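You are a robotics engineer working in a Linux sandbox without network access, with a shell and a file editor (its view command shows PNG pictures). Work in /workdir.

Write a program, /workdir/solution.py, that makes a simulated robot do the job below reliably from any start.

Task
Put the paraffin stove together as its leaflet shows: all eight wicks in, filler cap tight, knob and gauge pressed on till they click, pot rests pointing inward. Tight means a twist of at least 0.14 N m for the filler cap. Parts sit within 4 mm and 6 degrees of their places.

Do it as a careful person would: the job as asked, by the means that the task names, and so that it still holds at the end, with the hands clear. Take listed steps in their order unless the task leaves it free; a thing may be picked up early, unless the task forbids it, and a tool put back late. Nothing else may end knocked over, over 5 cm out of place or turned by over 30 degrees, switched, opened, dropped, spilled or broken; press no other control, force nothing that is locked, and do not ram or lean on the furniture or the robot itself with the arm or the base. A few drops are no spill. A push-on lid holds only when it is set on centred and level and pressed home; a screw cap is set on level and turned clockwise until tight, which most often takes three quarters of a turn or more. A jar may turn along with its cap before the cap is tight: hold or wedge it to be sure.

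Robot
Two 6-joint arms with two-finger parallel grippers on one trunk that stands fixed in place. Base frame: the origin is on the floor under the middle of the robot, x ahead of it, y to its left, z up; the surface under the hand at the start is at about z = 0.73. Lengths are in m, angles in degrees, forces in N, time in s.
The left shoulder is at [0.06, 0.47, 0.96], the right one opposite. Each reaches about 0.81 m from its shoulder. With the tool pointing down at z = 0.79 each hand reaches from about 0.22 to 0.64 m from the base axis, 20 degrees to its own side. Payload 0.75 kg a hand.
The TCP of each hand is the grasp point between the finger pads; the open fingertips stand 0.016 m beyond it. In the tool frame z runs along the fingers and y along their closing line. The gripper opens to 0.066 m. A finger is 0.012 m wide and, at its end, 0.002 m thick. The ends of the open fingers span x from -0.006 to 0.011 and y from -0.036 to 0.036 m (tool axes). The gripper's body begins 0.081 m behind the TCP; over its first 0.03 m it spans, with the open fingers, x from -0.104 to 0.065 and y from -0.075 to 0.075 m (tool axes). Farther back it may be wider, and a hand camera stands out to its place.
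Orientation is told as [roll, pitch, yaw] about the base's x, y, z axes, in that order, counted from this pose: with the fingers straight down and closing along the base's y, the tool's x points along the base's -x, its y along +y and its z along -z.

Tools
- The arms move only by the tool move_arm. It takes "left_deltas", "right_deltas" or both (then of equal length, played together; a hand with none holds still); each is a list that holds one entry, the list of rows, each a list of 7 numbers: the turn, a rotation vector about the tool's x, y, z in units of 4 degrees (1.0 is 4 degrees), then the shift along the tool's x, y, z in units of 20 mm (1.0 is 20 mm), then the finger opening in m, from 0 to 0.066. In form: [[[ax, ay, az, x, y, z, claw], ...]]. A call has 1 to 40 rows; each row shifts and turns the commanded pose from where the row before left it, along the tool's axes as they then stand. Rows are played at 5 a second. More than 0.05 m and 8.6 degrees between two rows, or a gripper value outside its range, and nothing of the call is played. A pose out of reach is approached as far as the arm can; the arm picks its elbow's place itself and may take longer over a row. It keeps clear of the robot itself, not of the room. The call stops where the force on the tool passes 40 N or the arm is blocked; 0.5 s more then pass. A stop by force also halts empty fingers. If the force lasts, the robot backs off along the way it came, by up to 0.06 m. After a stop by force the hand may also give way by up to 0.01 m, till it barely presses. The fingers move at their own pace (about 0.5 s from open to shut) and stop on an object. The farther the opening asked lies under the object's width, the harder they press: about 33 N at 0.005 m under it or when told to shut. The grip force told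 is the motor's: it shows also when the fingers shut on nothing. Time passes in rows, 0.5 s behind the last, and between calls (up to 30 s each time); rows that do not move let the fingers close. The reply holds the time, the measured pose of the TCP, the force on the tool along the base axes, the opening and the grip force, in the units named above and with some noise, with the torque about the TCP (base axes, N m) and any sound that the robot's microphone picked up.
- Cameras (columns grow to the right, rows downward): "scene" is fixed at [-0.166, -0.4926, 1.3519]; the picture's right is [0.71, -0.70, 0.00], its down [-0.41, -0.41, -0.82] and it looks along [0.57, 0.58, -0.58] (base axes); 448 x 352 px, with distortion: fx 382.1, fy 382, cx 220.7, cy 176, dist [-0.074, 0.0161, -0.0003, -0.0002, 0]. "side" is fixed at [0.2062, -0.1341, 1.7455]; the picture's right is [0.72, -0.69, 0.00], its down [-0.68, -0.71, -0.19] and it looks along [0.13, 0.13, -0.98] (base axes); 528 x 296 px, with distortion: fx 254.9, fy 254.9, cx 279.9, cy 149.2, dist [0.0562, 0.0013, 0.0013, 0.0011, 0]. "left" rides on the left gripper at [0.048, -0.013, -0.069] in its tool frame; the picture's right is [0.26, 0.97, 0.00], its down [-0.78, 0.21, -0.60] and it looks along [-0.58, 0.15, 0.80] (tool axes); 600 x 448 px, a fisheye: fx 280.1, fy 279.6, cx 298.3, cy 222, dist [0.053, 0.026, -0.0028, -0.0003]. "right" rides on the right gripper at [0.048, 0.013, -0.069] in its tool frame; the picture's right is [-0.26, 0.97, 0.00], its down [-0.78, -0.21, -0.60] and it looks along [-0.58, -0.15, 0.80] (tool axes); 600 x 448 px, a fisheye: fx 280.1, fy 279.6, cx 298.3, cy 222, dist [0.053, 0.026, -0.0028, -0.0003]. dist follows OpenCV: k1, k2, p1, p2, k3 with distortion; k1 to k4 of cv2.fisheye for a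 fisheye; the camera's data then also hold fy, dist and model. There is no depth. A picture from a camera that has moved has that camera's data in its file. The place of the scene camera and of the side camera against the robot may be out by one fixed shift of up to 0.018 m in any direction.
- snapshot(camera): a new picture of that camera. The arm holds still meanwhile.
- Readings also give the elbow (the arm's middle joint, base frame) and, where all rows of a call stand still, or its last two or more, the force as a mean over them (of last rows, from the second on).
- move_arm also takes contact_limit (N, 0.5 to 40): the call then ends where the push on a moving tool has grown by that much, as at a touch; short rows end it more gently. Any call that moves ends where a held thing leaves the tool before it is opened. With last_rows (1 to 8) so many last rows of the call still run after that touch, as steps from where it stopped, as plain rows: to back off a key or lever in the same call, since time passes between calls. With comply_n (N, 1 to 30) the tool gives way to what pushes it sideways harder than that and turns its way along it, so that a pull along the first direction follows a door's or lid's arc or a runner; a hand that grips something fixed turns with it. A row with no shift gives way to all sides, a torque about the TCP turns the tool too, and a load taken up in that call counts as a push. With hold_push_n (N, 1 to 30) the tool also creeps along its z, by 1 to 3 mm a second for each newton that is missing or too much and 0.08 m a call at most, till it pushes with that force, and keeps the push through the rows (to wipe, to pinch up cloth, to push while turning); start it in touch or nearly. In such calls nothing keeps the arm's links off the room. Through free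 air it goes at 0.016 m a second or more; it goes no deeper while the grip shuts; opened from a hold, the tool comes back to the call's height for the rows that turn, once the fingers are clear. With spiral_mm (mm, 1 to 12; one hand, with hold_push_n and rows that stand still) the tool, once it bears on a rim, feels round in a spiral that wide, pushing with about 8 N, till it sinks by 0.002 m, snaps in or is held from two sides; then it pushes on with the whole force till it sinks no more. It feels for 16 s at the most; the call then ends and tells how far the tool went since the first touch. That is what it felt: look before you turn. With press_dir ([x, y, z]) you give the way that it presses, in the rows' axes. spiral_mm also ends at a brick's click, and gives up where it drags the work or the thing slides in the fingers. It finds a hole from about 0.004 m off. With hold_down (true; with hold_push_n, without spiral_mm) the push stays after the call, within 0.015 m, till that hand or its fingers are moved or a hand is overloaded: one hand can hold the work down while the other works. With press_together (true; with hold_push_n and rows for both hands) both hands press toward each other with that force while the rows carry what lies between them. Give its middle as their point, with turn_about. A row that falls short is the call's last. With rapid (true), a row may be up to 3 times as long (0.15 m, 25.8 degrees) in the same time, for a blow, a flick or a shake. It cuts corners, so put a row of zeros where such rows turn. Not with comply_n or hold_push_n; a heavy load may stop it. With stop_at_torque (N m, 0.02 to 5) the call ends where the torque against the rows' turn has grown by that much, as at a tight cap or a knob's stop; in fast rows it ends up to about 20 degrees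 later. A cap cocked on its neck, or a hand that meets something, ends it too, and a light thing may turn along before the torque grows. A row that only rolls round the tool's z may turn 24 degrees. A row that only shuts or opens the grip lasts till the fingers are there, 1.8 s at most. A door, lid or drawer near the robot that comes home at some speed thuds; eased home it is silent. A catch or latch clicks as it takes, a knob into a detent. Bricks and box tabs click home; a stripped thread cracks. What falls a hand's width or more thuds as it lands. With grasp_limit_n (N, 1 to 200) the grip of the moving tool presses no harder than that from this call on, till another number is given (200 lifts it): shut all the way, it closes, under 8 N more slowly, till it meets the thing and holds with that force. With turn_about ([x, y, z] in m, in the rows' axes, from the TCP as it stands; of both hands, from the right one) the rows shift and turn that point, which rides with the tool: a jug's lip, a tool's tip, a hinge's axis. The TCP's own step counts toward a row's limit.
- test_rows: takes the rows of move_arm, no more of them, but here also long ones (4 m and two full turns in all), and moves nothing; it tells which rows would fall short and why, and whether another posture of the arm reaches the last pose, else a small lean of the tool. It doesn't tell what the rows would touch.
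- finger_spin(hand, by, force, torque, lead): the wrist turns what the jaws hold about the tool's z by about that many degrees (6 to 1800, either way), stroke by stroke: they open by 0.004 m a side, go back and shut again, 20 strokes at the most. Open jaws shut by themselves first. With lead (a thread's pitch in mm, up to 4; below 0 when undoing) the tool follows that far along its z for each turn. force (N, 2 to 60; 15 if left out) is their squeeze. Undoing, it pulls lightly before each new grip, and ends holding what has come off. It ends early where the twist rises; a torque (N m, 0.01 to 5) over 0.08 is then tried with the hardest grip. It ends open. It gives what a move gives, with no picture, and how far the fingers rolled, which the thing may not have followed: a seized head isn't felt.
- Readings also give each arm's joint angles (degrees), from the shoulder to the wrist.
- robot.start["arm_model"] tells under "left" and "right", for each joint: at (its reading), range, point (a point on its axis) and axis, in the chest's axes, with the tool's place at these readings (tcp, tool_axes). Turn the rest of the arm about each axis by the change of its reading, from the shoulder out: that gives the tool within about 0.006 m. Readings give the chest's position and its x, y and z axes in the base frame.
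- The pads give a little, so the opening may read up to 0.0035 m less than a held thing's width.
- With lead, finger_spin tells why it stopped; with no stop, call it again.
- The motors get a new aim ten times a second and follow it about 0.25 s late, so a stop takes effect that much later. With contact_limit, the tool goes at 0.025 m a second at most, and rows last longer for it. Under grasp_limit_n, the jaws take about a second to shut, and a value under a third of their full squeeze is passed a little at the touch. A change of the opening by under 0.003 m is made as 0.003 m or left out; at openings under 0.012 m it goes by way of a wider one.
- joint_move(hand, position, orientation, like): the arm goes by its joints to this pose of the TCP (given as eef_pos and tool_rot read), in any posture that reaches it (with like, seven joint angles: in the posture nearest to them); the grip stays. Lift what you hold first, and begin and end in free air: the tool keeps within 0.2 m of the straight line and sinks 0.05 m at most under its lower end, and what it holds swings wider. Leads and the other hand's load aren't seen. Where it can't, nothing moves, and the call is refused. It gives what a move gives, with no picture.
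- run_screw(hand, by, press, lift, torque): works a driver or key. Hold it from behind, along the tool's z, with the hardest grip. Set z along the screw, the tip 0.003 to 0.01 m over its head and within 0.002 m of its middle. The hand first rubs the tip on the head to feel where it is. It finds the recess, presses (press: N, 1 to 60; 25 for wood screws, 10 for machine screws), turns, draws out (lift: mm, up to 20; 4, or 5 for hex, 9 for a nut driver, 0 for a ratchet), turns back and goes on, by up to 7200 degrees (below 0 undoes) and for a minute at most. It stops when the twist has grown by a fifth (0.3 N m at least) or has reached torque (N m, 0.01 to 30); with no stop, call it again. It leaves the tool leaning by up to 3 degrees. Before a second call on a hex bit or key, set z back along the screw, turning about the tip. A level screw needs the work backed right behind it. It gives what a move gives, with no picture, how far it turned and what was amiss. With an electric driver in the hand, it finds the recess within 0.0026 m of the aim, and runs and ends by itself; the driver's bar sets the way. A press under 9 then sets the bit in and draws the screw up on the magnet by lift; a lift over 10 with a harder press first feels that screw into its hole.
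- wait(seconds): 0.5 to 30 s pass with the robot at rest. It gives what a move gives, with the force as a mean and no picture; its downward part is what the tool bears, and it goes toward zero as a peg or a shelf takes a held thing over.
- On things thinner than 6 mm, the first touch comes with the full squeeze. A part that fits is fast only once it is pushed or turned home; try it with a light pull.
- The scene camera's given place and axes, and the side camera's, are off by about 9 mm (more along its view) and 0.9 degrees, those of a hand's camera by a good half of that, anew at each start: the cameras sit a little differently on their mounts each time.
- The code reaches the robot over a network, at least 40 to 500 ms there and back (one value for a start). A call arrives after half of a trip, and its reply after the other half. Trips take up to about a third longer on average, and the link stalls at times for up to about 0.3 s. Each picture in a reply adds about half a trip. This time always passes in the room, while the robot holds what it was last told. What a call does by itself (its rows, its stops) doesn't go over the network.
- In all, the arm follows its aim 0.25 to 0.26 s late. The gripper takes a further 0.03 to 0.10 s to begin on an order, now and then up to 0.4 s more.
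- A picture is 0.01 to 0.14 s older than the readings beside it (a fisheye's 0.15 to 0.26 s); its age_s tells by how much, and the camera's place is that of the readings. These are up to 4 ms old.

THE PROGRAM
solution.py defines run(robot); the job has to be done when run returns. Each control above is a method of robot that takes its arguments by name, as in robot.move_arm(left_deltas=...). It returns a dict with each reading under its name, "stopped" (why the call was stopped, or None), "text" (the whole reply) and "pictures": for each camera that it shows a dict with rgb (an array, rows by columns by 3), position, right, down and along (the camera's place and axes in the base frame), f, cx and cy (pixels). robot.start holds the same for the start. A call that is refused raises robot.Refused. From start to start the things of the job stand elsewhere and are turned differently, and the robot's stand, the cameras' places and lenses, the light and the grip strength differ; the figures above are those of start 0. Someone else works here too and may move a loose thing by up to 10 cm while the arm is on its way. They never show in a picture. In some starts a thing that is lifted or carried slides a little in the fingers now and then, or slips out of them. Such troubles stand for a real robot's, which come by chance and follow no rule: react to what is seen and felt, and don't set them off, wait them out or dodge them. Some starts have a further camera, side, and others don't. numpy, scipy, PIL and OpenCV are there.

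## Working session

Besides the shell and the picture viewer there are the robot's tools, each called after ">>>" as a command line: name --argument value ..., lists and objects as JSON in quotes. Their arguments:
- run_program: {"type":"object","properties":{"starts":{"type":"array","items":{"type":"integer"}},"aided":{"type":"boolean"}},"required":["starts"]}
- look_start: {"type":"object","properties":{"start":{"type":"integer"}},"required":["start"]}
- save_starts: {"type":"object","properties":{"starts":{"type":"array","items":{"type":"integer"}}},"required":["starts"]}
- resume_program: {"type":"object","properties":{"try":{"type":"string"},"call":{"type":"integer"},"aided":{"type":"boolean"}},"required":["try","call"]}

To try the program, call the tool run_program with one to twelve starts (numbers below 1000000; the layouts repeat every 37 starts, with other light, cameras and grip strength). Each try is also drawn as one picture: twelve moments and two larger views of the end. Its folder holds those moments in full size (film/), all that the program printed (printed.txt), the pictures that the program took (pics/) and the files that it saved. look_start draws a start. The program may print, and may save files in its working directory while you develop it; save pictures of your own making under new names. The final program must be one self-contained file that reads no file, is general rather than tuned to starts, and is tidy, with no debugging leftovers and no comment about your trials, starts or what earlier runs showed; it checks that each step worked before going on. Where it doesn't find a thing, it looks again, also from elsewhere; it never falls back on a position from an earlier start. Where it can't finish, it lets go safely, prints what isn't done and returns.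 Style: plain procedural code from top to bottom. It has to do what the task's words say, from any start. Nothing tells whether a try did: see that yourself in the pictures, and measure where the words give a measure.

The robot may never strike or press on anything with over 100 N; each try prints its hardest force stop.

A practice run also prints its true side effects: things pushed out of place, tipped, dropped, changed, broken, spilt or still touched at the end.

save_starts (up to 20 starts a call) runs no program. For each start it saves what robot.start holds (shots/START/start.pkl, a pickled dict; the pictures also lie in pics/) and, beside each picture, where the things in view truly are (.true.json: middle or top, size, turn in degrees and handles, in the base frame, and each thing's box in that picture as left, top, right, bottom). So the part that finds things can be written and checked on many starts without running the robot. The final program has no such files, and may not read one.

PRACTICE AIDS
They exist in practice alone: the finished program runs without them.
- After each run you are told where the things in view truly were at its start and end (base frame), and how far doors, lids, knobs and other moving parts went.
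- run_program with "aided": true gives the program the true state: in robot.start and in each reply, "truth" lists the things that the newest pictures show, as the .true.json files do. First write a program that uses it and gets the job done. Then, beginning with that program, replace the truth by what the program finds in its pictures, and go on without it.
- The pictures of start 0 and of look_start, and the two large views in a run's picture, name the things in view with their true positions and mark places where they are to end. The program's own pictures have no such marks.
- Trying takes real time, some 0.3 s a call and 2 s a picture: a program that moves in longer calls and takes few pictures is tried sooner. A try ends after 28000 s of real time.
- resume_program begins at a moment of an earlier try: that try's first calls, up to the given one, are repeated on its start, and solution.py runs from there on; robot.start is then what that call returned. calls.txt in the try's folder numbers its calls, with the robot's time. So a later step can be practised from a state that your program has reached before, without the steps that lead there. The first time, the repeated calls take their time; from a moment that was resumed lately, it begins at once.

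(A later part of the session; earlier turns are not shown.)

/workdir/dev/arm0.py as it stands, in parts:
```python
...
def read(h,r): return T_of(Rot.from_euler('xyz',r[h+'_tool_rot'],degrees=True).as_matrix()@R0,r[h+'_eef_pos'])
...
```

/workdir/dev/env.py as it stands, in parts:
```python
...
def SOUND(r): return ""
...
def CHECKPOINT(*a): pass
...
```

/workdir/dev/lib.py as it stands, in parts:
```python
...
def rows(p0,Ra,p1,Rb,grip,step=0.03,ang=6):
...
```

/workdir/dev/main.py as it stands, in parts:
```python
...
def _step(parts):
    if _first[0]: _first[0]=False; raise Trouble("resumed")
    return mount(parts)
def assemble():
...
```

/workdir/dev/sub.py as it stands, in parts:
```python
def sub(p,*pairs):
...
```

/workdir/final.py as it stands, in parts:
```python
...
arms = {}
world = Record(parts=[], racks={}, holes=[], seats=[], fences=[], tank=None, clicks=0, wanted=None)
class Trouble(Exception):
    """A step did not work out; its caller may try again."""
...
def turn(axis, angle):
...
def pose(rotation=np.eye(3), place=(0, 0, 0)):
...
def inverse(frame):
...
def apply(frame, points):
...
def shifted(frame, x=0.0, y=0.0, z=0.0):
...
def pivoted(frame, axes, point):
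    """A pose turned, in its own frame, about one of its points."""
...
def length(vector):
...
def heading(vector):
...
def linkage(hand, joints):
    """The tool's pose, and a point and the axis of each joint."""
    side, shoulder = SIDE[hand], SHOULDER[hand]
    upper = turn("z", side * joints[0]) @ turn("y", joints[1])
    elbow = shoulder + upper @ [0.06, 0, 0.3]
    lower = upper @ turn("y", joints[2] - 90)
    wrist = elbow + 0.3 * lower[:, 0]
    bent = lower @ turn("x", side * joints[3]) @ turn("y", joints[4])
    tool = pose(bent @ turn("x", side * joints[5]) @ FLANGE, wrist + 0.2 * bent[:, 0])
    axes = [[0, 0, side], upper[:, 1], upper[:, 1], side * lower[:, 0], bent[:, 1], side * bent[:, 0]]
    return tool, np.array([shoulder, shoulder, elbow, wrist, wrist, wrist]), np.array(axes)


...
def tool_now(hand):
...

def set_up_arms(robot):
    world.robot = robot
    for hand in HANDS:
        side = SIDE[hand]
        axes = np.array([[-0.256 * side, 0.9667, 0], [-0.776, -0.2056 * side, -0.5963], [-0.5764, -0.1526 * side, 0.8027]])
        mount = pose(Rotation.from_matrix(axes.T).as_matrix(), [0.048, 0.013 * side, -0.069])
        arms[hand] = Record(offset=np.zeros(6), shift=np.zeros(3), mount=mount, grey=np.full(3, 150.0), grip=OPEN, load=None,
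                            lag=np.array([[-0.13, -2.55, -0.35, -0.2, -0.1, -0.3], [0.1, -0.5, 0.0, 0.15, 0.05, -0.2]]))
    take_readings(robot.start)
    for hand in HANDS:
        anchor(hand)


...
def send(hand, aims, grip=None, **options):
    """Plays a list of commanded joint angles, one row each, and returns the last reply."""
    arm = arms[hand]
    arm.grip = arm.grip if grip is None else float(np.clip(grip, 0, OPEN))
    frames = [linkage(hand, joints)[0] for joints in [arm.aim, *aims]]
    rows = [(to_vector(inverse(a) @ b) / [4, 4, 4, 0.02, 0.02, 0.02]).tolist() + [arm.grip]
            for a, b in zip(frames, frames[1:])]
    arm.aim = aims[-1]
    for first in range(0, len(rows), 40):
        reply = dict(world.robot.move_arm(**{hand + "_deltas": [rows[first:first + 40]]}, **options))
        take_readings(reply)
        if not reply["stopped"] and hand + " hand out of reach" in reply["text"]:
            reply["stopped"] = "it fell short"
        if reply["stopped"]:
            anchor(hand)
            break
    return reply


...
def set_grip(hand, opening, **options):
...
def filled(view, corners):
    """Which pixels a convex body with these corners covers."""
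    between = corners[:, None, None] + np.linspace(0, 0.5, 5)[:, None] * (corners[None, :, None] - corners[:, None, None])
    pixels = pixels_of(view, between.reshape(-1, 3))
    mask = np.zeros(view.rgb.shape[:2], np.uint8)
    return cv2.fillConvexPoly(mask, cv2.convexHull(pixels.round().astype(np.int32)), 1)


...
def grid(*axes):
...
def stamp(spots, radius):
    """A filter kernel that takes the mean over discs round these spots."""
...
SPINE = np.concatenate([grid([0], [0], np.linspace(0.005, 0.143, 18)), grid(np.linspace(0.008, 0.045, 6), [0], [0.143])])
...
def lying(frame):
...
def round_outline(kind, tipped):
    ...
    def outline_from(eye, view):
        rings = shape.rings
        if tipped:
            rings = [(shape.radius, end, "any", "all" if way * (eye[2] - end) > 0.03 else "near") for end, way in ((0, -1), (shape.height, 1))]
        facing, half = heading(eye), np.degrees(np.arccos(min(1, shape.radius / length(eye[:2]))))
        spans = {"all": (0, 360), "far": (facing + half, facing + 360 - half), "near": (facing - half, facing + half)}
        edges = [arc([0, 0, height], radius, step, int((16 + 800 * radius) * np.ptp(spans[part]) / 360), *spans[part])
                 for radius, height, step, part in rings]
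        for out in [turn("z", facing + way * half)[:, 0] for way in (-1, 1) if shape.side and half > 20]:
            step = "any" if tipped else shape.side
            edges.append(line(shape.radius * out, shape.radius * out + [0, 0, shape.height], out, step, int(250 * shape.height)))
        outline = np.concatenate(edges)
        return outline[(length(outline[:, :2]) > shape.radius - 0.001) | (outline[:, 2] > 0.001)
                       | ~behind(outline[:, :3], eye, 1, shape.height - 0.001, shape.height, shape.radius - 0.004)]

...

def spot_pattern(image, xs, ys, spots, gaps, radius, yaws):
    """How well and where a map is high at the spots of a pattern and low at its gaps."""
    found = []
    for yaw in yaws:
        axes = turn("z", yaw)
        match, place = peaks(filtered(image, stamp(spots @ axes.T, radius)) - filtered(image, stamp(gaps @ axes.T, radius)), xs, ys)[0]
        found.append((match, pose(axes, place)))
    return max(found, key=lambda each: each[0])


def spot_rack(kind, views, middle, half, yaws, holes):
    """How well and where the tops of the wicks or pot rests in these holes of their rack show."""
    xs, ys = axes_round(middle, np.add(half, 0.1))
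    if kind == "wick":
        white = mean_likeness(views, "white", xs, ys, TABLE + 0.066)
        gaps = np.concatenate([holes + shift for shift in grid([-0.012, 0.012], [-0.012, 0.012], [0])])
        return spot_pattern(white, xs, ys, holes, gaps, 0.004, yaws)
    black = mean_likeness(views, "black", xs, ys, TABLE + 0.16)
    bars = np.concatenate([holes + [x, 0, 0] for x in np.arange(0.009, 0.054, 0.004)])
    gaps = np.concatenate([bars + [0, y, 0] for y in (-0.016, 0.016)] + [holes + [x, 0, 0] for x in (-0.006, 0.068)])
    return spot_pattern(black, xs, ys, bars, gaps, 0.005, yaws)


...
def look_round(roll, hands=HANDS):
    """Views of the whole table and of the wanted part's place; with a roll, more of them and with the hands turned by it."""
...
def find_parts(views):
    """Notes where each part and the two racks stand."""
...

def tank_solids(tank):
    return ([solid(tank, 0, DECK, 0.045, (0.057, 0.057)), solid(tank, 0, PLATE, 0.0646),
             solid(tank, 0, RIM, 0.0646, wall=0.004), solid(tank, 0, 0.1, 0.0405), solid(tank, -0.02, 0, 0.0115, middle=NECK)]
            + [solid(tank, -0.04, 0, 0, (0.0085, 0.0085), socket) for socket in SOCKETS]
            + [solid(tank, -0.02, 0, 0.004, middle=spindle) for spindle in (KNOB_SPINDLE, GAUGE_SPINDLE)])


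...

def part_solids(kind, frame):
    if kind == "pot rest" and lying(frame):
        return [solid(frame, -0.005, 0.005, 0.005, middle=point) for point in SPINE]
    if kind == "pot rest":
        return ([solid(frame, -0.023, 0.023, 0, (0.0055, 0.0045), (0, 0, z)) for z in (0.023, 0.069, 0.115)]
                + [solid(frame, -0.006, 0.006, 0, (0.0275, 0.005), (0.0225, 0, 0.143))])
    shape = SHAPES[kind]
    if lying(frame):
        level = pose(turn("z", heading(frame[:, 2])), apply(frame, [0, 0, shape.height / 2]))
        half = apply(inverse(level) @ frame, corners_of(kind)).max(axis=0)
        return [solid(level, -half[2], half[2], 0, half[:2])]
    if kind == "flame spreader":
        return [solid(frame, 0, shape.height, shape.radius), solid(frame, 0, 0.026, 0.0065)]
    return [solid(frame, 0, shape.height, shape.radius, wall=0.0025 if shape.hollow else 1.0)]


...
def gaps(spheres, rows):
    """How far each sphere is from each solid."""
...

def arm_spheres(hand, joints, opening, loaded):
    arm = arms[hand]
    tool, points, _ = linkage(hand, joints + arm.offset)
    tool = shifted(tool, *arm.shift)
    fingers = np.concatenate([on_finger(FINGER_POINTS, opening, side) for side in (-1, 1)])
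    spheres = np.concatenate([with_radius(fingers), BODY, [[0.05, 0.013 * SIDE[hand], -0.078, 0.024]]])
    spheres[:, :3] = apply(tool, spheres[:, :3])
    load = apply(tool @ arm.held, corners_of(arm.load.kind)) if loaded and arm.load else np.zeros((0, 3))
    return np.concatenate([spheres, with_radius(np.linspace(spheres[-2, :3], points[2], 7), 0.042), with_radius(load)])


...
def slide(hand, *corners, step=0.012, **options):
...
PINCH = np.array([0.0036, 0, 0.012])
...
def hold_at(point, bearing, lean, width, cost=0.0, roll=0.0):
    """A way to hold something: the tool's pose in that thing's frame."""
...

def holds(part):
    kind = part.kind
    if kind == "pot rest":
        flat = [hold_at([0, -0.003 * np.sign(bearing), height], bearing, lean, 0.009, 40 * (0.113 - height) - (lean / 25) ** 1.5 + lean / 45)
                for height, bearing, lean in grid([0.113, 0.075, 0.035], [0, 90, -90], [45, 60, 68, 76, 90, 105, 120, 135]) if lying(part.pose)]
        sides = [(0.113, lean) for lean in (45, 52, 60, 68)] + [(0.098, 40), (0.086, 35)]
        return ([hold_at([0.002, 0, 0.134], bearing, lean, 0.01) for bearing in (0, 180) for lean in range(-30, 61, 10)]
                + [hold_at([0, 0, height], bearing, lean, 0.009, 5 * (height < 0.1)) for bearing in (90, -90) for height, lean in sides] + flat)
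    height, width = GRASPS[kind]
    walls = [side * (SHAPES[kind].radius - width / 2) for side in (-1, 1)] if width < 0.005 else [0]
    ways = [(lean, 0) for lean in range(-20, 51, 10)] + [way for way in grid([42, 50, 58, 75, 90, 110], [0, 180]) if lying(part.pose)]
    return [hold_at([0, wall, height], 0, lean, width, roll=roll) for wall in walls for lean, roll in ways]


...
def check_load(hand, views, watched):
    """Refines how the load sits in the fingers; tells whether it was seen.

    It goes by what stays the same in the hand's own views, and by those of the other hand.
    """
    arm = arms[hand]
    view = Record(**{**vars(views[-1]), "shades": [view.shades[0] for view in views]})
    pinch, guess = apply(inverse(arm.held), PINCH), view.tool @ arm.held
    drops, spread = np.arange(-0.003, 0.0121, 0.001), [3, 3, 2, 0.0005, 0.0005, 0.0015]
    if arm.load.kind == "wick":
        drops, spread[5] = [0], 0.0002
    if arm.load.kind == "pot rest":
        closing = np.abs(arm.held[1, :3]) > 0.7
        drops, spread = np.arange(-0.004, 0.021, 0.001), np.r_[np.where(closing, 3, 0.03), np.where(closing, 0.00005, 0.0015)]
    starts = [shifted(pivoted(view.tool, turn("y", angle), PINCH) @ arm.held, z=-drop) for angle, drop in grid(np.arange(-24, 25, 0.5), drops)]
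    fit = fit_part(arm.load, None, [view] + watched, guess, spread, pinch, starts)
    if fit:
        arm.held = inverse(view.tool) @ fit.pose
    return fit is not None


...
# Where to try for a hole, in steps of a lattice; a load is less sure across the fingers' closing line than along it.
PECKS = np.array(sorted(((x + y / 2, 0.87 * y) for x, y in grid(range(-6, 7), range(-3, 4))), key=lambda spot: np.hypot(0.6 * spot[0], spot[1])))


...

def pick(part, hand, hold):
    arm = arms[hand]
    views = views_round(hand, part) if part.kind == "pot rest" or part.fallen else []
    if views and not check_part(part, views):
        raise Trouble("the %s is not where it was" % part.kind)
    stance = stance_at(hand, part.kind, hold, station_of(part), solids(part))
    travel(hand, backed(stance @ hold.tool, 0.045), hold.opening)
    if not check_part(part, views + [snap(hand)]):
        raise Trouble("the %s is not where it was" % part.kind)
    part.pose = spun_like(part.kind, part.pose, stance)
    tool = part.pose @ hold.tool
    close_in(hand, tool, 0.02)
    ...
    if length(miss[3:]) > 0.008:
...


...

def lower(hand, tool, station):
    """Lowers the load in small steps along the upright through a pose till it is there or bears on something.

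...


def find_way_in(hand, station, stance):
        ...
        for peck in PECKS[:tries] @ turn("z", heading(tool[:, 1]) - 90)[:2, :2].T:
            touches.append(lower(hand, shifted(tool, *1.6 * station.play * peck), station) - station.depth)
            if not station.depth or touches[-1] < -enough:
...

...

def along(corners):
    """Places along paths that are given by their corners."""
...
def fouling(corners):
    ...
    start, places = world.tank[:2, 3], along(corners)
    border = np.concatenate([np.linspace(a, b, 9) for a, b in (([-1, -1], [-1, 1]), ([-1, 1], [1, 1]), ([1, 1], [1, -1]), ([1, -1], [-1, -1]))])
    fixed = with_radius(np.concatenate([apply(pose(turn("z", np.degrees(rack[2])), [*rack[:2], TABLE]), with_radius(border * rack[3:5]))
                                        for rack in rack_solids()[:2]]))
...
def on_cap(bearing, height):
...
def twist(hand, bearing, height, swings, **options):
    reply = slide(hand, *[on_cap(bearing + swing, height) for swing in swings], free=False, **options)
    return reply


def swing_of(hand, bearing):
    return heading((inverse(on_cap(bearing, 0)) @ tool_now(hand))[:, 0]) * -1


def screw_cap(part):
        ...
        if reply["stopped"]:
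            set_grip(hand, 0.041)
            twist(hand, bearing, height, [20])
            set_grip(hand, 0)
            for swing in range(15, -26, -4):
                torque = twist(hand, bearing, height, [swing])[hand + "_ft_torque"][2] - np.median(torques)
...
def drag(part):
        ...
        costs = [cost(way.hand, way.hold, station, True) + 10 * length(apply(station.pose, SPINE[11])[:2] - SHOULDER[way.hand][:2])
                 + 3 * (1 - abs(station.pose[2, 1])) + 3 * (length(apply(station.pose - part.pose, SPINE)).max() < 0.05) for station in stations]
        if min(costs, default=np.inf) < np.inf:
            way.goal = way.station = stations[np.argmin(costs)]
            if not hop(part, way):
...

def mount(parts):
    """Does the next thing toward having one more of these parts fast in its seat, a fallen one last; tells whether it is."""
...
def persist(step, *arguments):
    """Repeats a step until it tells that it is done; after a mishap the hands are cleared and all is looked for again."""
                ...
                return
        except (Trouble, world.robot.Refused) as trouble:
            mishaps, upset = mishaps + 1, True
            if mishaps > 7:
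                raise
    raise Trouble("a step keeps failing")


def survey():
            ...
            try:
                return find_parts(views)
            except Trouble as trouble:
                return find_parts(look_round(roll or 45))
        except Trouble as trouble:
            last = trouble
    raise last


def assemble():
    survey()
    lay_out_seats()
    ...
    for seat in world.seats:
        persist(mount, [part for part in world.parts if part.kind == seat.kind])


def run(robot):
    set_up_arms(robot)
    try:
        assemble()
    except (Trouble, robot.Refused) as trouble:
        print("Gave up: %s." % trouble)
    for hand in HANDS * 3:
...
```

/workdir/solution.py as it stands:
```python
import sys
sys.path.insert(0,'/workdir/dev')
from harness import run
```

```bash
cd /workdir && python3 - <<'E'
import sys; sys.path.insert(0,'dev')
from sub import sub
sub('10_base.py','''    lower = upper @ turn("y", joints[2] - 90)
    wrist = elbow + 0.3 * lower[:, 0]
    bent = lower @ turn''','''    fore = upper @ turn("y", joints[2] - 90)
    wrist = elbow + 0.3 * fore[:, 0]
    bent = fore @ turn''','side * lower[:, 0], bent','side * fore[:, 0], bent',
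'''def set_up_arms(robot):
''','''def set_up_arms(robot):
    """Starts each arm's record from the nominal figures; the calibration refines them."""
''')
sub('20_camera.py','''    between = corners[:, None, None] +''','''    points = corners[:, None, None] +''','between.reshape(-1, 3)','points.reshape(-1, 3)')
sub('40_parts.py','''            rings = [(shape.radius, end, "any", "all" if way * (eye[2] - end) > 0.03 else "near") for end, way in ((0, -1), (shape.height, 1))]
''','''            rings = [(shape.radius, end, "any", "all" if way * (eye[2] - end) > 0.03 else "near")
                     for end, way in ((0, -1), (shape.height, 1))]
''','def spot_pattern(image, xs, ys, spots, gaps, radius, yaws):','def spot_pattern(image, xs, ys, spots, blanks, radius, yaws):',
'low at its gaps."""','low at its blanks."""','stamp(gaps @ axes.T, radius)','stamp(blanks @ axes.T, radius)',
'        gaps = np.concatenate([holes + shift','        blanks = np.concatenate([holes + shift','holes, gaps, 0.004','holes, blanks, 0.004',
'    gaps = np.concatenate([bars +','    blanks = np.concatenate([bars +','bars, gaps, 0.005','bars, blanks, 0.005')
sub('50_motion.py','''def tank_solids(tank):
''','''def tank_solids(tank):
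    """The tank with its burner, filler neck, sockets and spindles."""
    if tank is None:
        return []
''','''def part_solids(kind, frame):
''','''def part_solids(kind, frame):
    """A part that stands or lies at a pose."""
''','''def arm_spheres(hand, joints, opening, loaded):
''','''def arm_spheres(hand, joints, opening, loaded):
    """The fingers, the gripper, its camera and the forearm at these joint angles, and the load if that is asked for."""
''')
sub('60_plan.py','''def holds(part):
    kind = part.kind
    if kind == "pot rest":
        flat = [hold_at([0, -0.003 * np.sign(bearing), height], bearing, lean, 0.009, 40 * (0.113 - height) - (lean / 25) ** 1.5 + lean / 45)
                for height, bearing, lean in grid([0.113, 0.075, 0.035], [0, 90, -90], [45, 60, 68, 76, 90, 105, 120, 135]) if lying(part.pose)]
        sides = [(0.113, lean) for lean in (45, 52, 60, 68)] + [(0.098, 40), (0.086, 35)]
        return ([hold_at([0.002, 0, 0.134], bearing, lean, 0.01) for bearing in (0, 180) for lean in range(-30, 61, 10)]
                + [hold_at([0, 0, height], bearing, lean, 0.009, 5 * (height < 0.1)) for bearing in (90, -90) for height, lean in sides] + flat)
''','''def holds(part):
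    """The ways to hold a part; the wide sleeves are taken by their wall, and a part that lies has further ones."""
    kind = part.kind
    if kind == "pot rest":
        top = [hold_at([0.002, 0, 0.134], bearing, lean, 0.01) for bearing in (0, 180) for lean in range(-30, 61, 10)]
        side = [hold_at([0, 0, height], bearing, lean, 0.009, 5 * (height < 0.1)) for bearing in (90, -90)
                for height, lean in ((0.113, 45), (0.113, 52), (0.113, 60), (0.113, 68), (0.098, 40), (0.086, 35))]
        flat = [hold_at([0, -0.003 * np.sign(bearing), height], bearing, lean, 0.009,
                        40 * (0.113 - height) - (lean / 25) ** 1.5 + lean / 45)
                for height, bearing, lean in grid([0.113, 0.075, 0.035], [0, 90, -90], [45, 60, 68, 76, 90, 105, 120, 135])]
        return top + side + (flat if lying(part.pose) else [])
''')
sub('70_carry.py','''    starts = [shifted(pivoted(view.tool, turn("y", angle), PINCH) @ arm.held, z=-drop) for angle, drop in grid(np.arange(-24, 25, 0.5), drops)]
''','''    starts = [shifted(pivoted(view.tool, turn("y", angle), PINCH) @ arm.held, z=-drop)
              for angle, drop in grid(np.arange(-24, 25, 0.5), drops)]
''','''grid(range(-6, 7), range(-3, 4))), key=lambda spot''','''grid(range(-6, 7), range(-3, 4))),
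                        key=lambda spot''','def lower(hand, tool, station):','def lower_load(hand, tool, station):','touches.append(lower(','touches.append(lower_load(',
'''def pick(part, hand, hold):
''','''def pick(part, hand, hold):
    """Looks at a part from close by, grips it and lifts it clear of its station."""
''')
s=open('src/80_tank.py').read().replace('along(corners','places_on(corners'); open('src/80_tank.py','w').write(s)
sub('80_tank.py','''    border = np.concatenate([np.linspace(a, b, 9) for a, b in (([-1, -1], [-1, 1]), ([-1, 1], [1, 1]), ([1, 1], [1, -1]), ([1, -1], [-1, -1]))])
''','''    border = np.concatenate([grid([-1, 1], np.linspace(-1, 1, 9)), grid(np.linspace(-1, 1, 9), [-1, 1])])
''')
sub('90_job.py','''    reply = slide(hand, *[on_cap(bearing + swing, height) for swing in swings], free=False, **options)
    LOG("   twist %.0f w %.4f" % (swing_of(hand, bearing), arms[hand].width), reply[hand + "_ft_torque"], SOUND(reply)[:30])  #dev
    return reply


def swing_of(hand, bearing):
    return heading((inverse(on_cap(bearing, 0)) @ tool_now(hand))[:, 0]) * -1
''','''    return slide(hand, *[on_cap(bearing + swing, height) for swing in swings], free=False, **options)
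''','''        set_grip(hand, 0.041)
        if torque > 0.2:
''','''        set_grip(hand, 0.041)
        LOG("   twist", torque, torques[-1])  #dev
        if torque > 0.2:
''',''' + 3 * (length(apply(station.pose - part.pose, SPINE)).max() < 0.05) for station in stations]
''',''' + 3 * (length(apply(station.pose - part.pose, SPINE)).max() < 0.05)
                 for station in stations]
''','def mount(parts):','def fit_one(parts):','persist(mount,','persist(fit_one,',
'''        except (Trouble, world.robot.Refused) as trouble:
            LOG("TROUBLE", trouble)  #dev
            CHECKPOINT("trouble")  #dev
            mishaps, upset = mishaps + 1, True
            if mishaps > 7:
                raise
''','''        except (Trouble, ValueError) as trouble:
            LOG("TROUBLE", trouble, "" if isinstance(trouble, Trouble) else traceback.format_exc())  #dev
            CHECKPOINT("trouble")  #dev
            mishaps, upset = mishaps + 1, True
            if mishaps > 7:
                raise
            print("Trying again: %s." % trouble)
''','''            try:
                return find_parts(views)
            except Trouble as trouble:
                LOG("TROUBLE", trouble)  #dev
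                return find_parts(look_round(roll or 45))
        except Trouble as trouble:
            LOG("TROUBLE", trouble)  #dev
            last = trouble
    raise last
''','''            with suppress(Trouble):
                return find_parts(views)
            LOG("TROUBLE second look")  #dev
            return find_parts(look_round(roll or 45))
        except (Trouble, ValueError) as trouble:
            LOG("TROUBLE", trouble)  #dev
            print("Looking again: %s." % trouble)
    raise Trouble("the stove's parts were not all found")
''','''    except (Trouble, robot.Refused) as trouble:
        print("Gave up''','''    except (Trouble, ValueError) as trouble:
        print("Gave up''','''        except (Trouble, robot.Refused) as trouble:
            print("While''','''        except (Trouble, ValueError) as trouble:
            print("While''','''def run(robot):
''','''def run(robot):
    """Does the job, leaves the hands empty and clear, and tells what is not done."""
''')
sub('10_base.py','''        reply = dict(world.robot.move_arm(**{hand + "_deltas": [rows[first:first + 40]]}, **options))
''','''        try:
            reply = dict(world.robot.move_arm(**{hand + "_deltas": [rows[first:first + 40]]}, **options))
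        except world.robot.Refused as refusal:
            raise Trouble("a move of the %s arm was refused (%s)" % (hand, refusal)) from refusal
''')
E
sed -i 's/persist(mount,/persist(fit_one,/; s/return mount(parts)/return fit_one(parts)/' dev/main*.py; grep -ln "mount(\|along(\|lower(" dev/t2*.py; python3 dev/build.py; python3 dev/lint.py; grep -n "Refused" final.py
```

```text
2282 lines []
unused def run
unused local tank_outline view
unused local outline_from view
unused local outline_from view
unused attrs []
long lines []
no docstring []
178:    with suppress(world.robot.Refused):
194:        except world.robot.Refused as refusal:
```

```bash
cd /workdir && rm -rf src_054 && cp -r src src_054 && python3 dev/build_dev.py && python3 -c "import ast;ast.parse(open('solution.py').read())" && wc -l solution.py
```

```text
2373 solution.py
```

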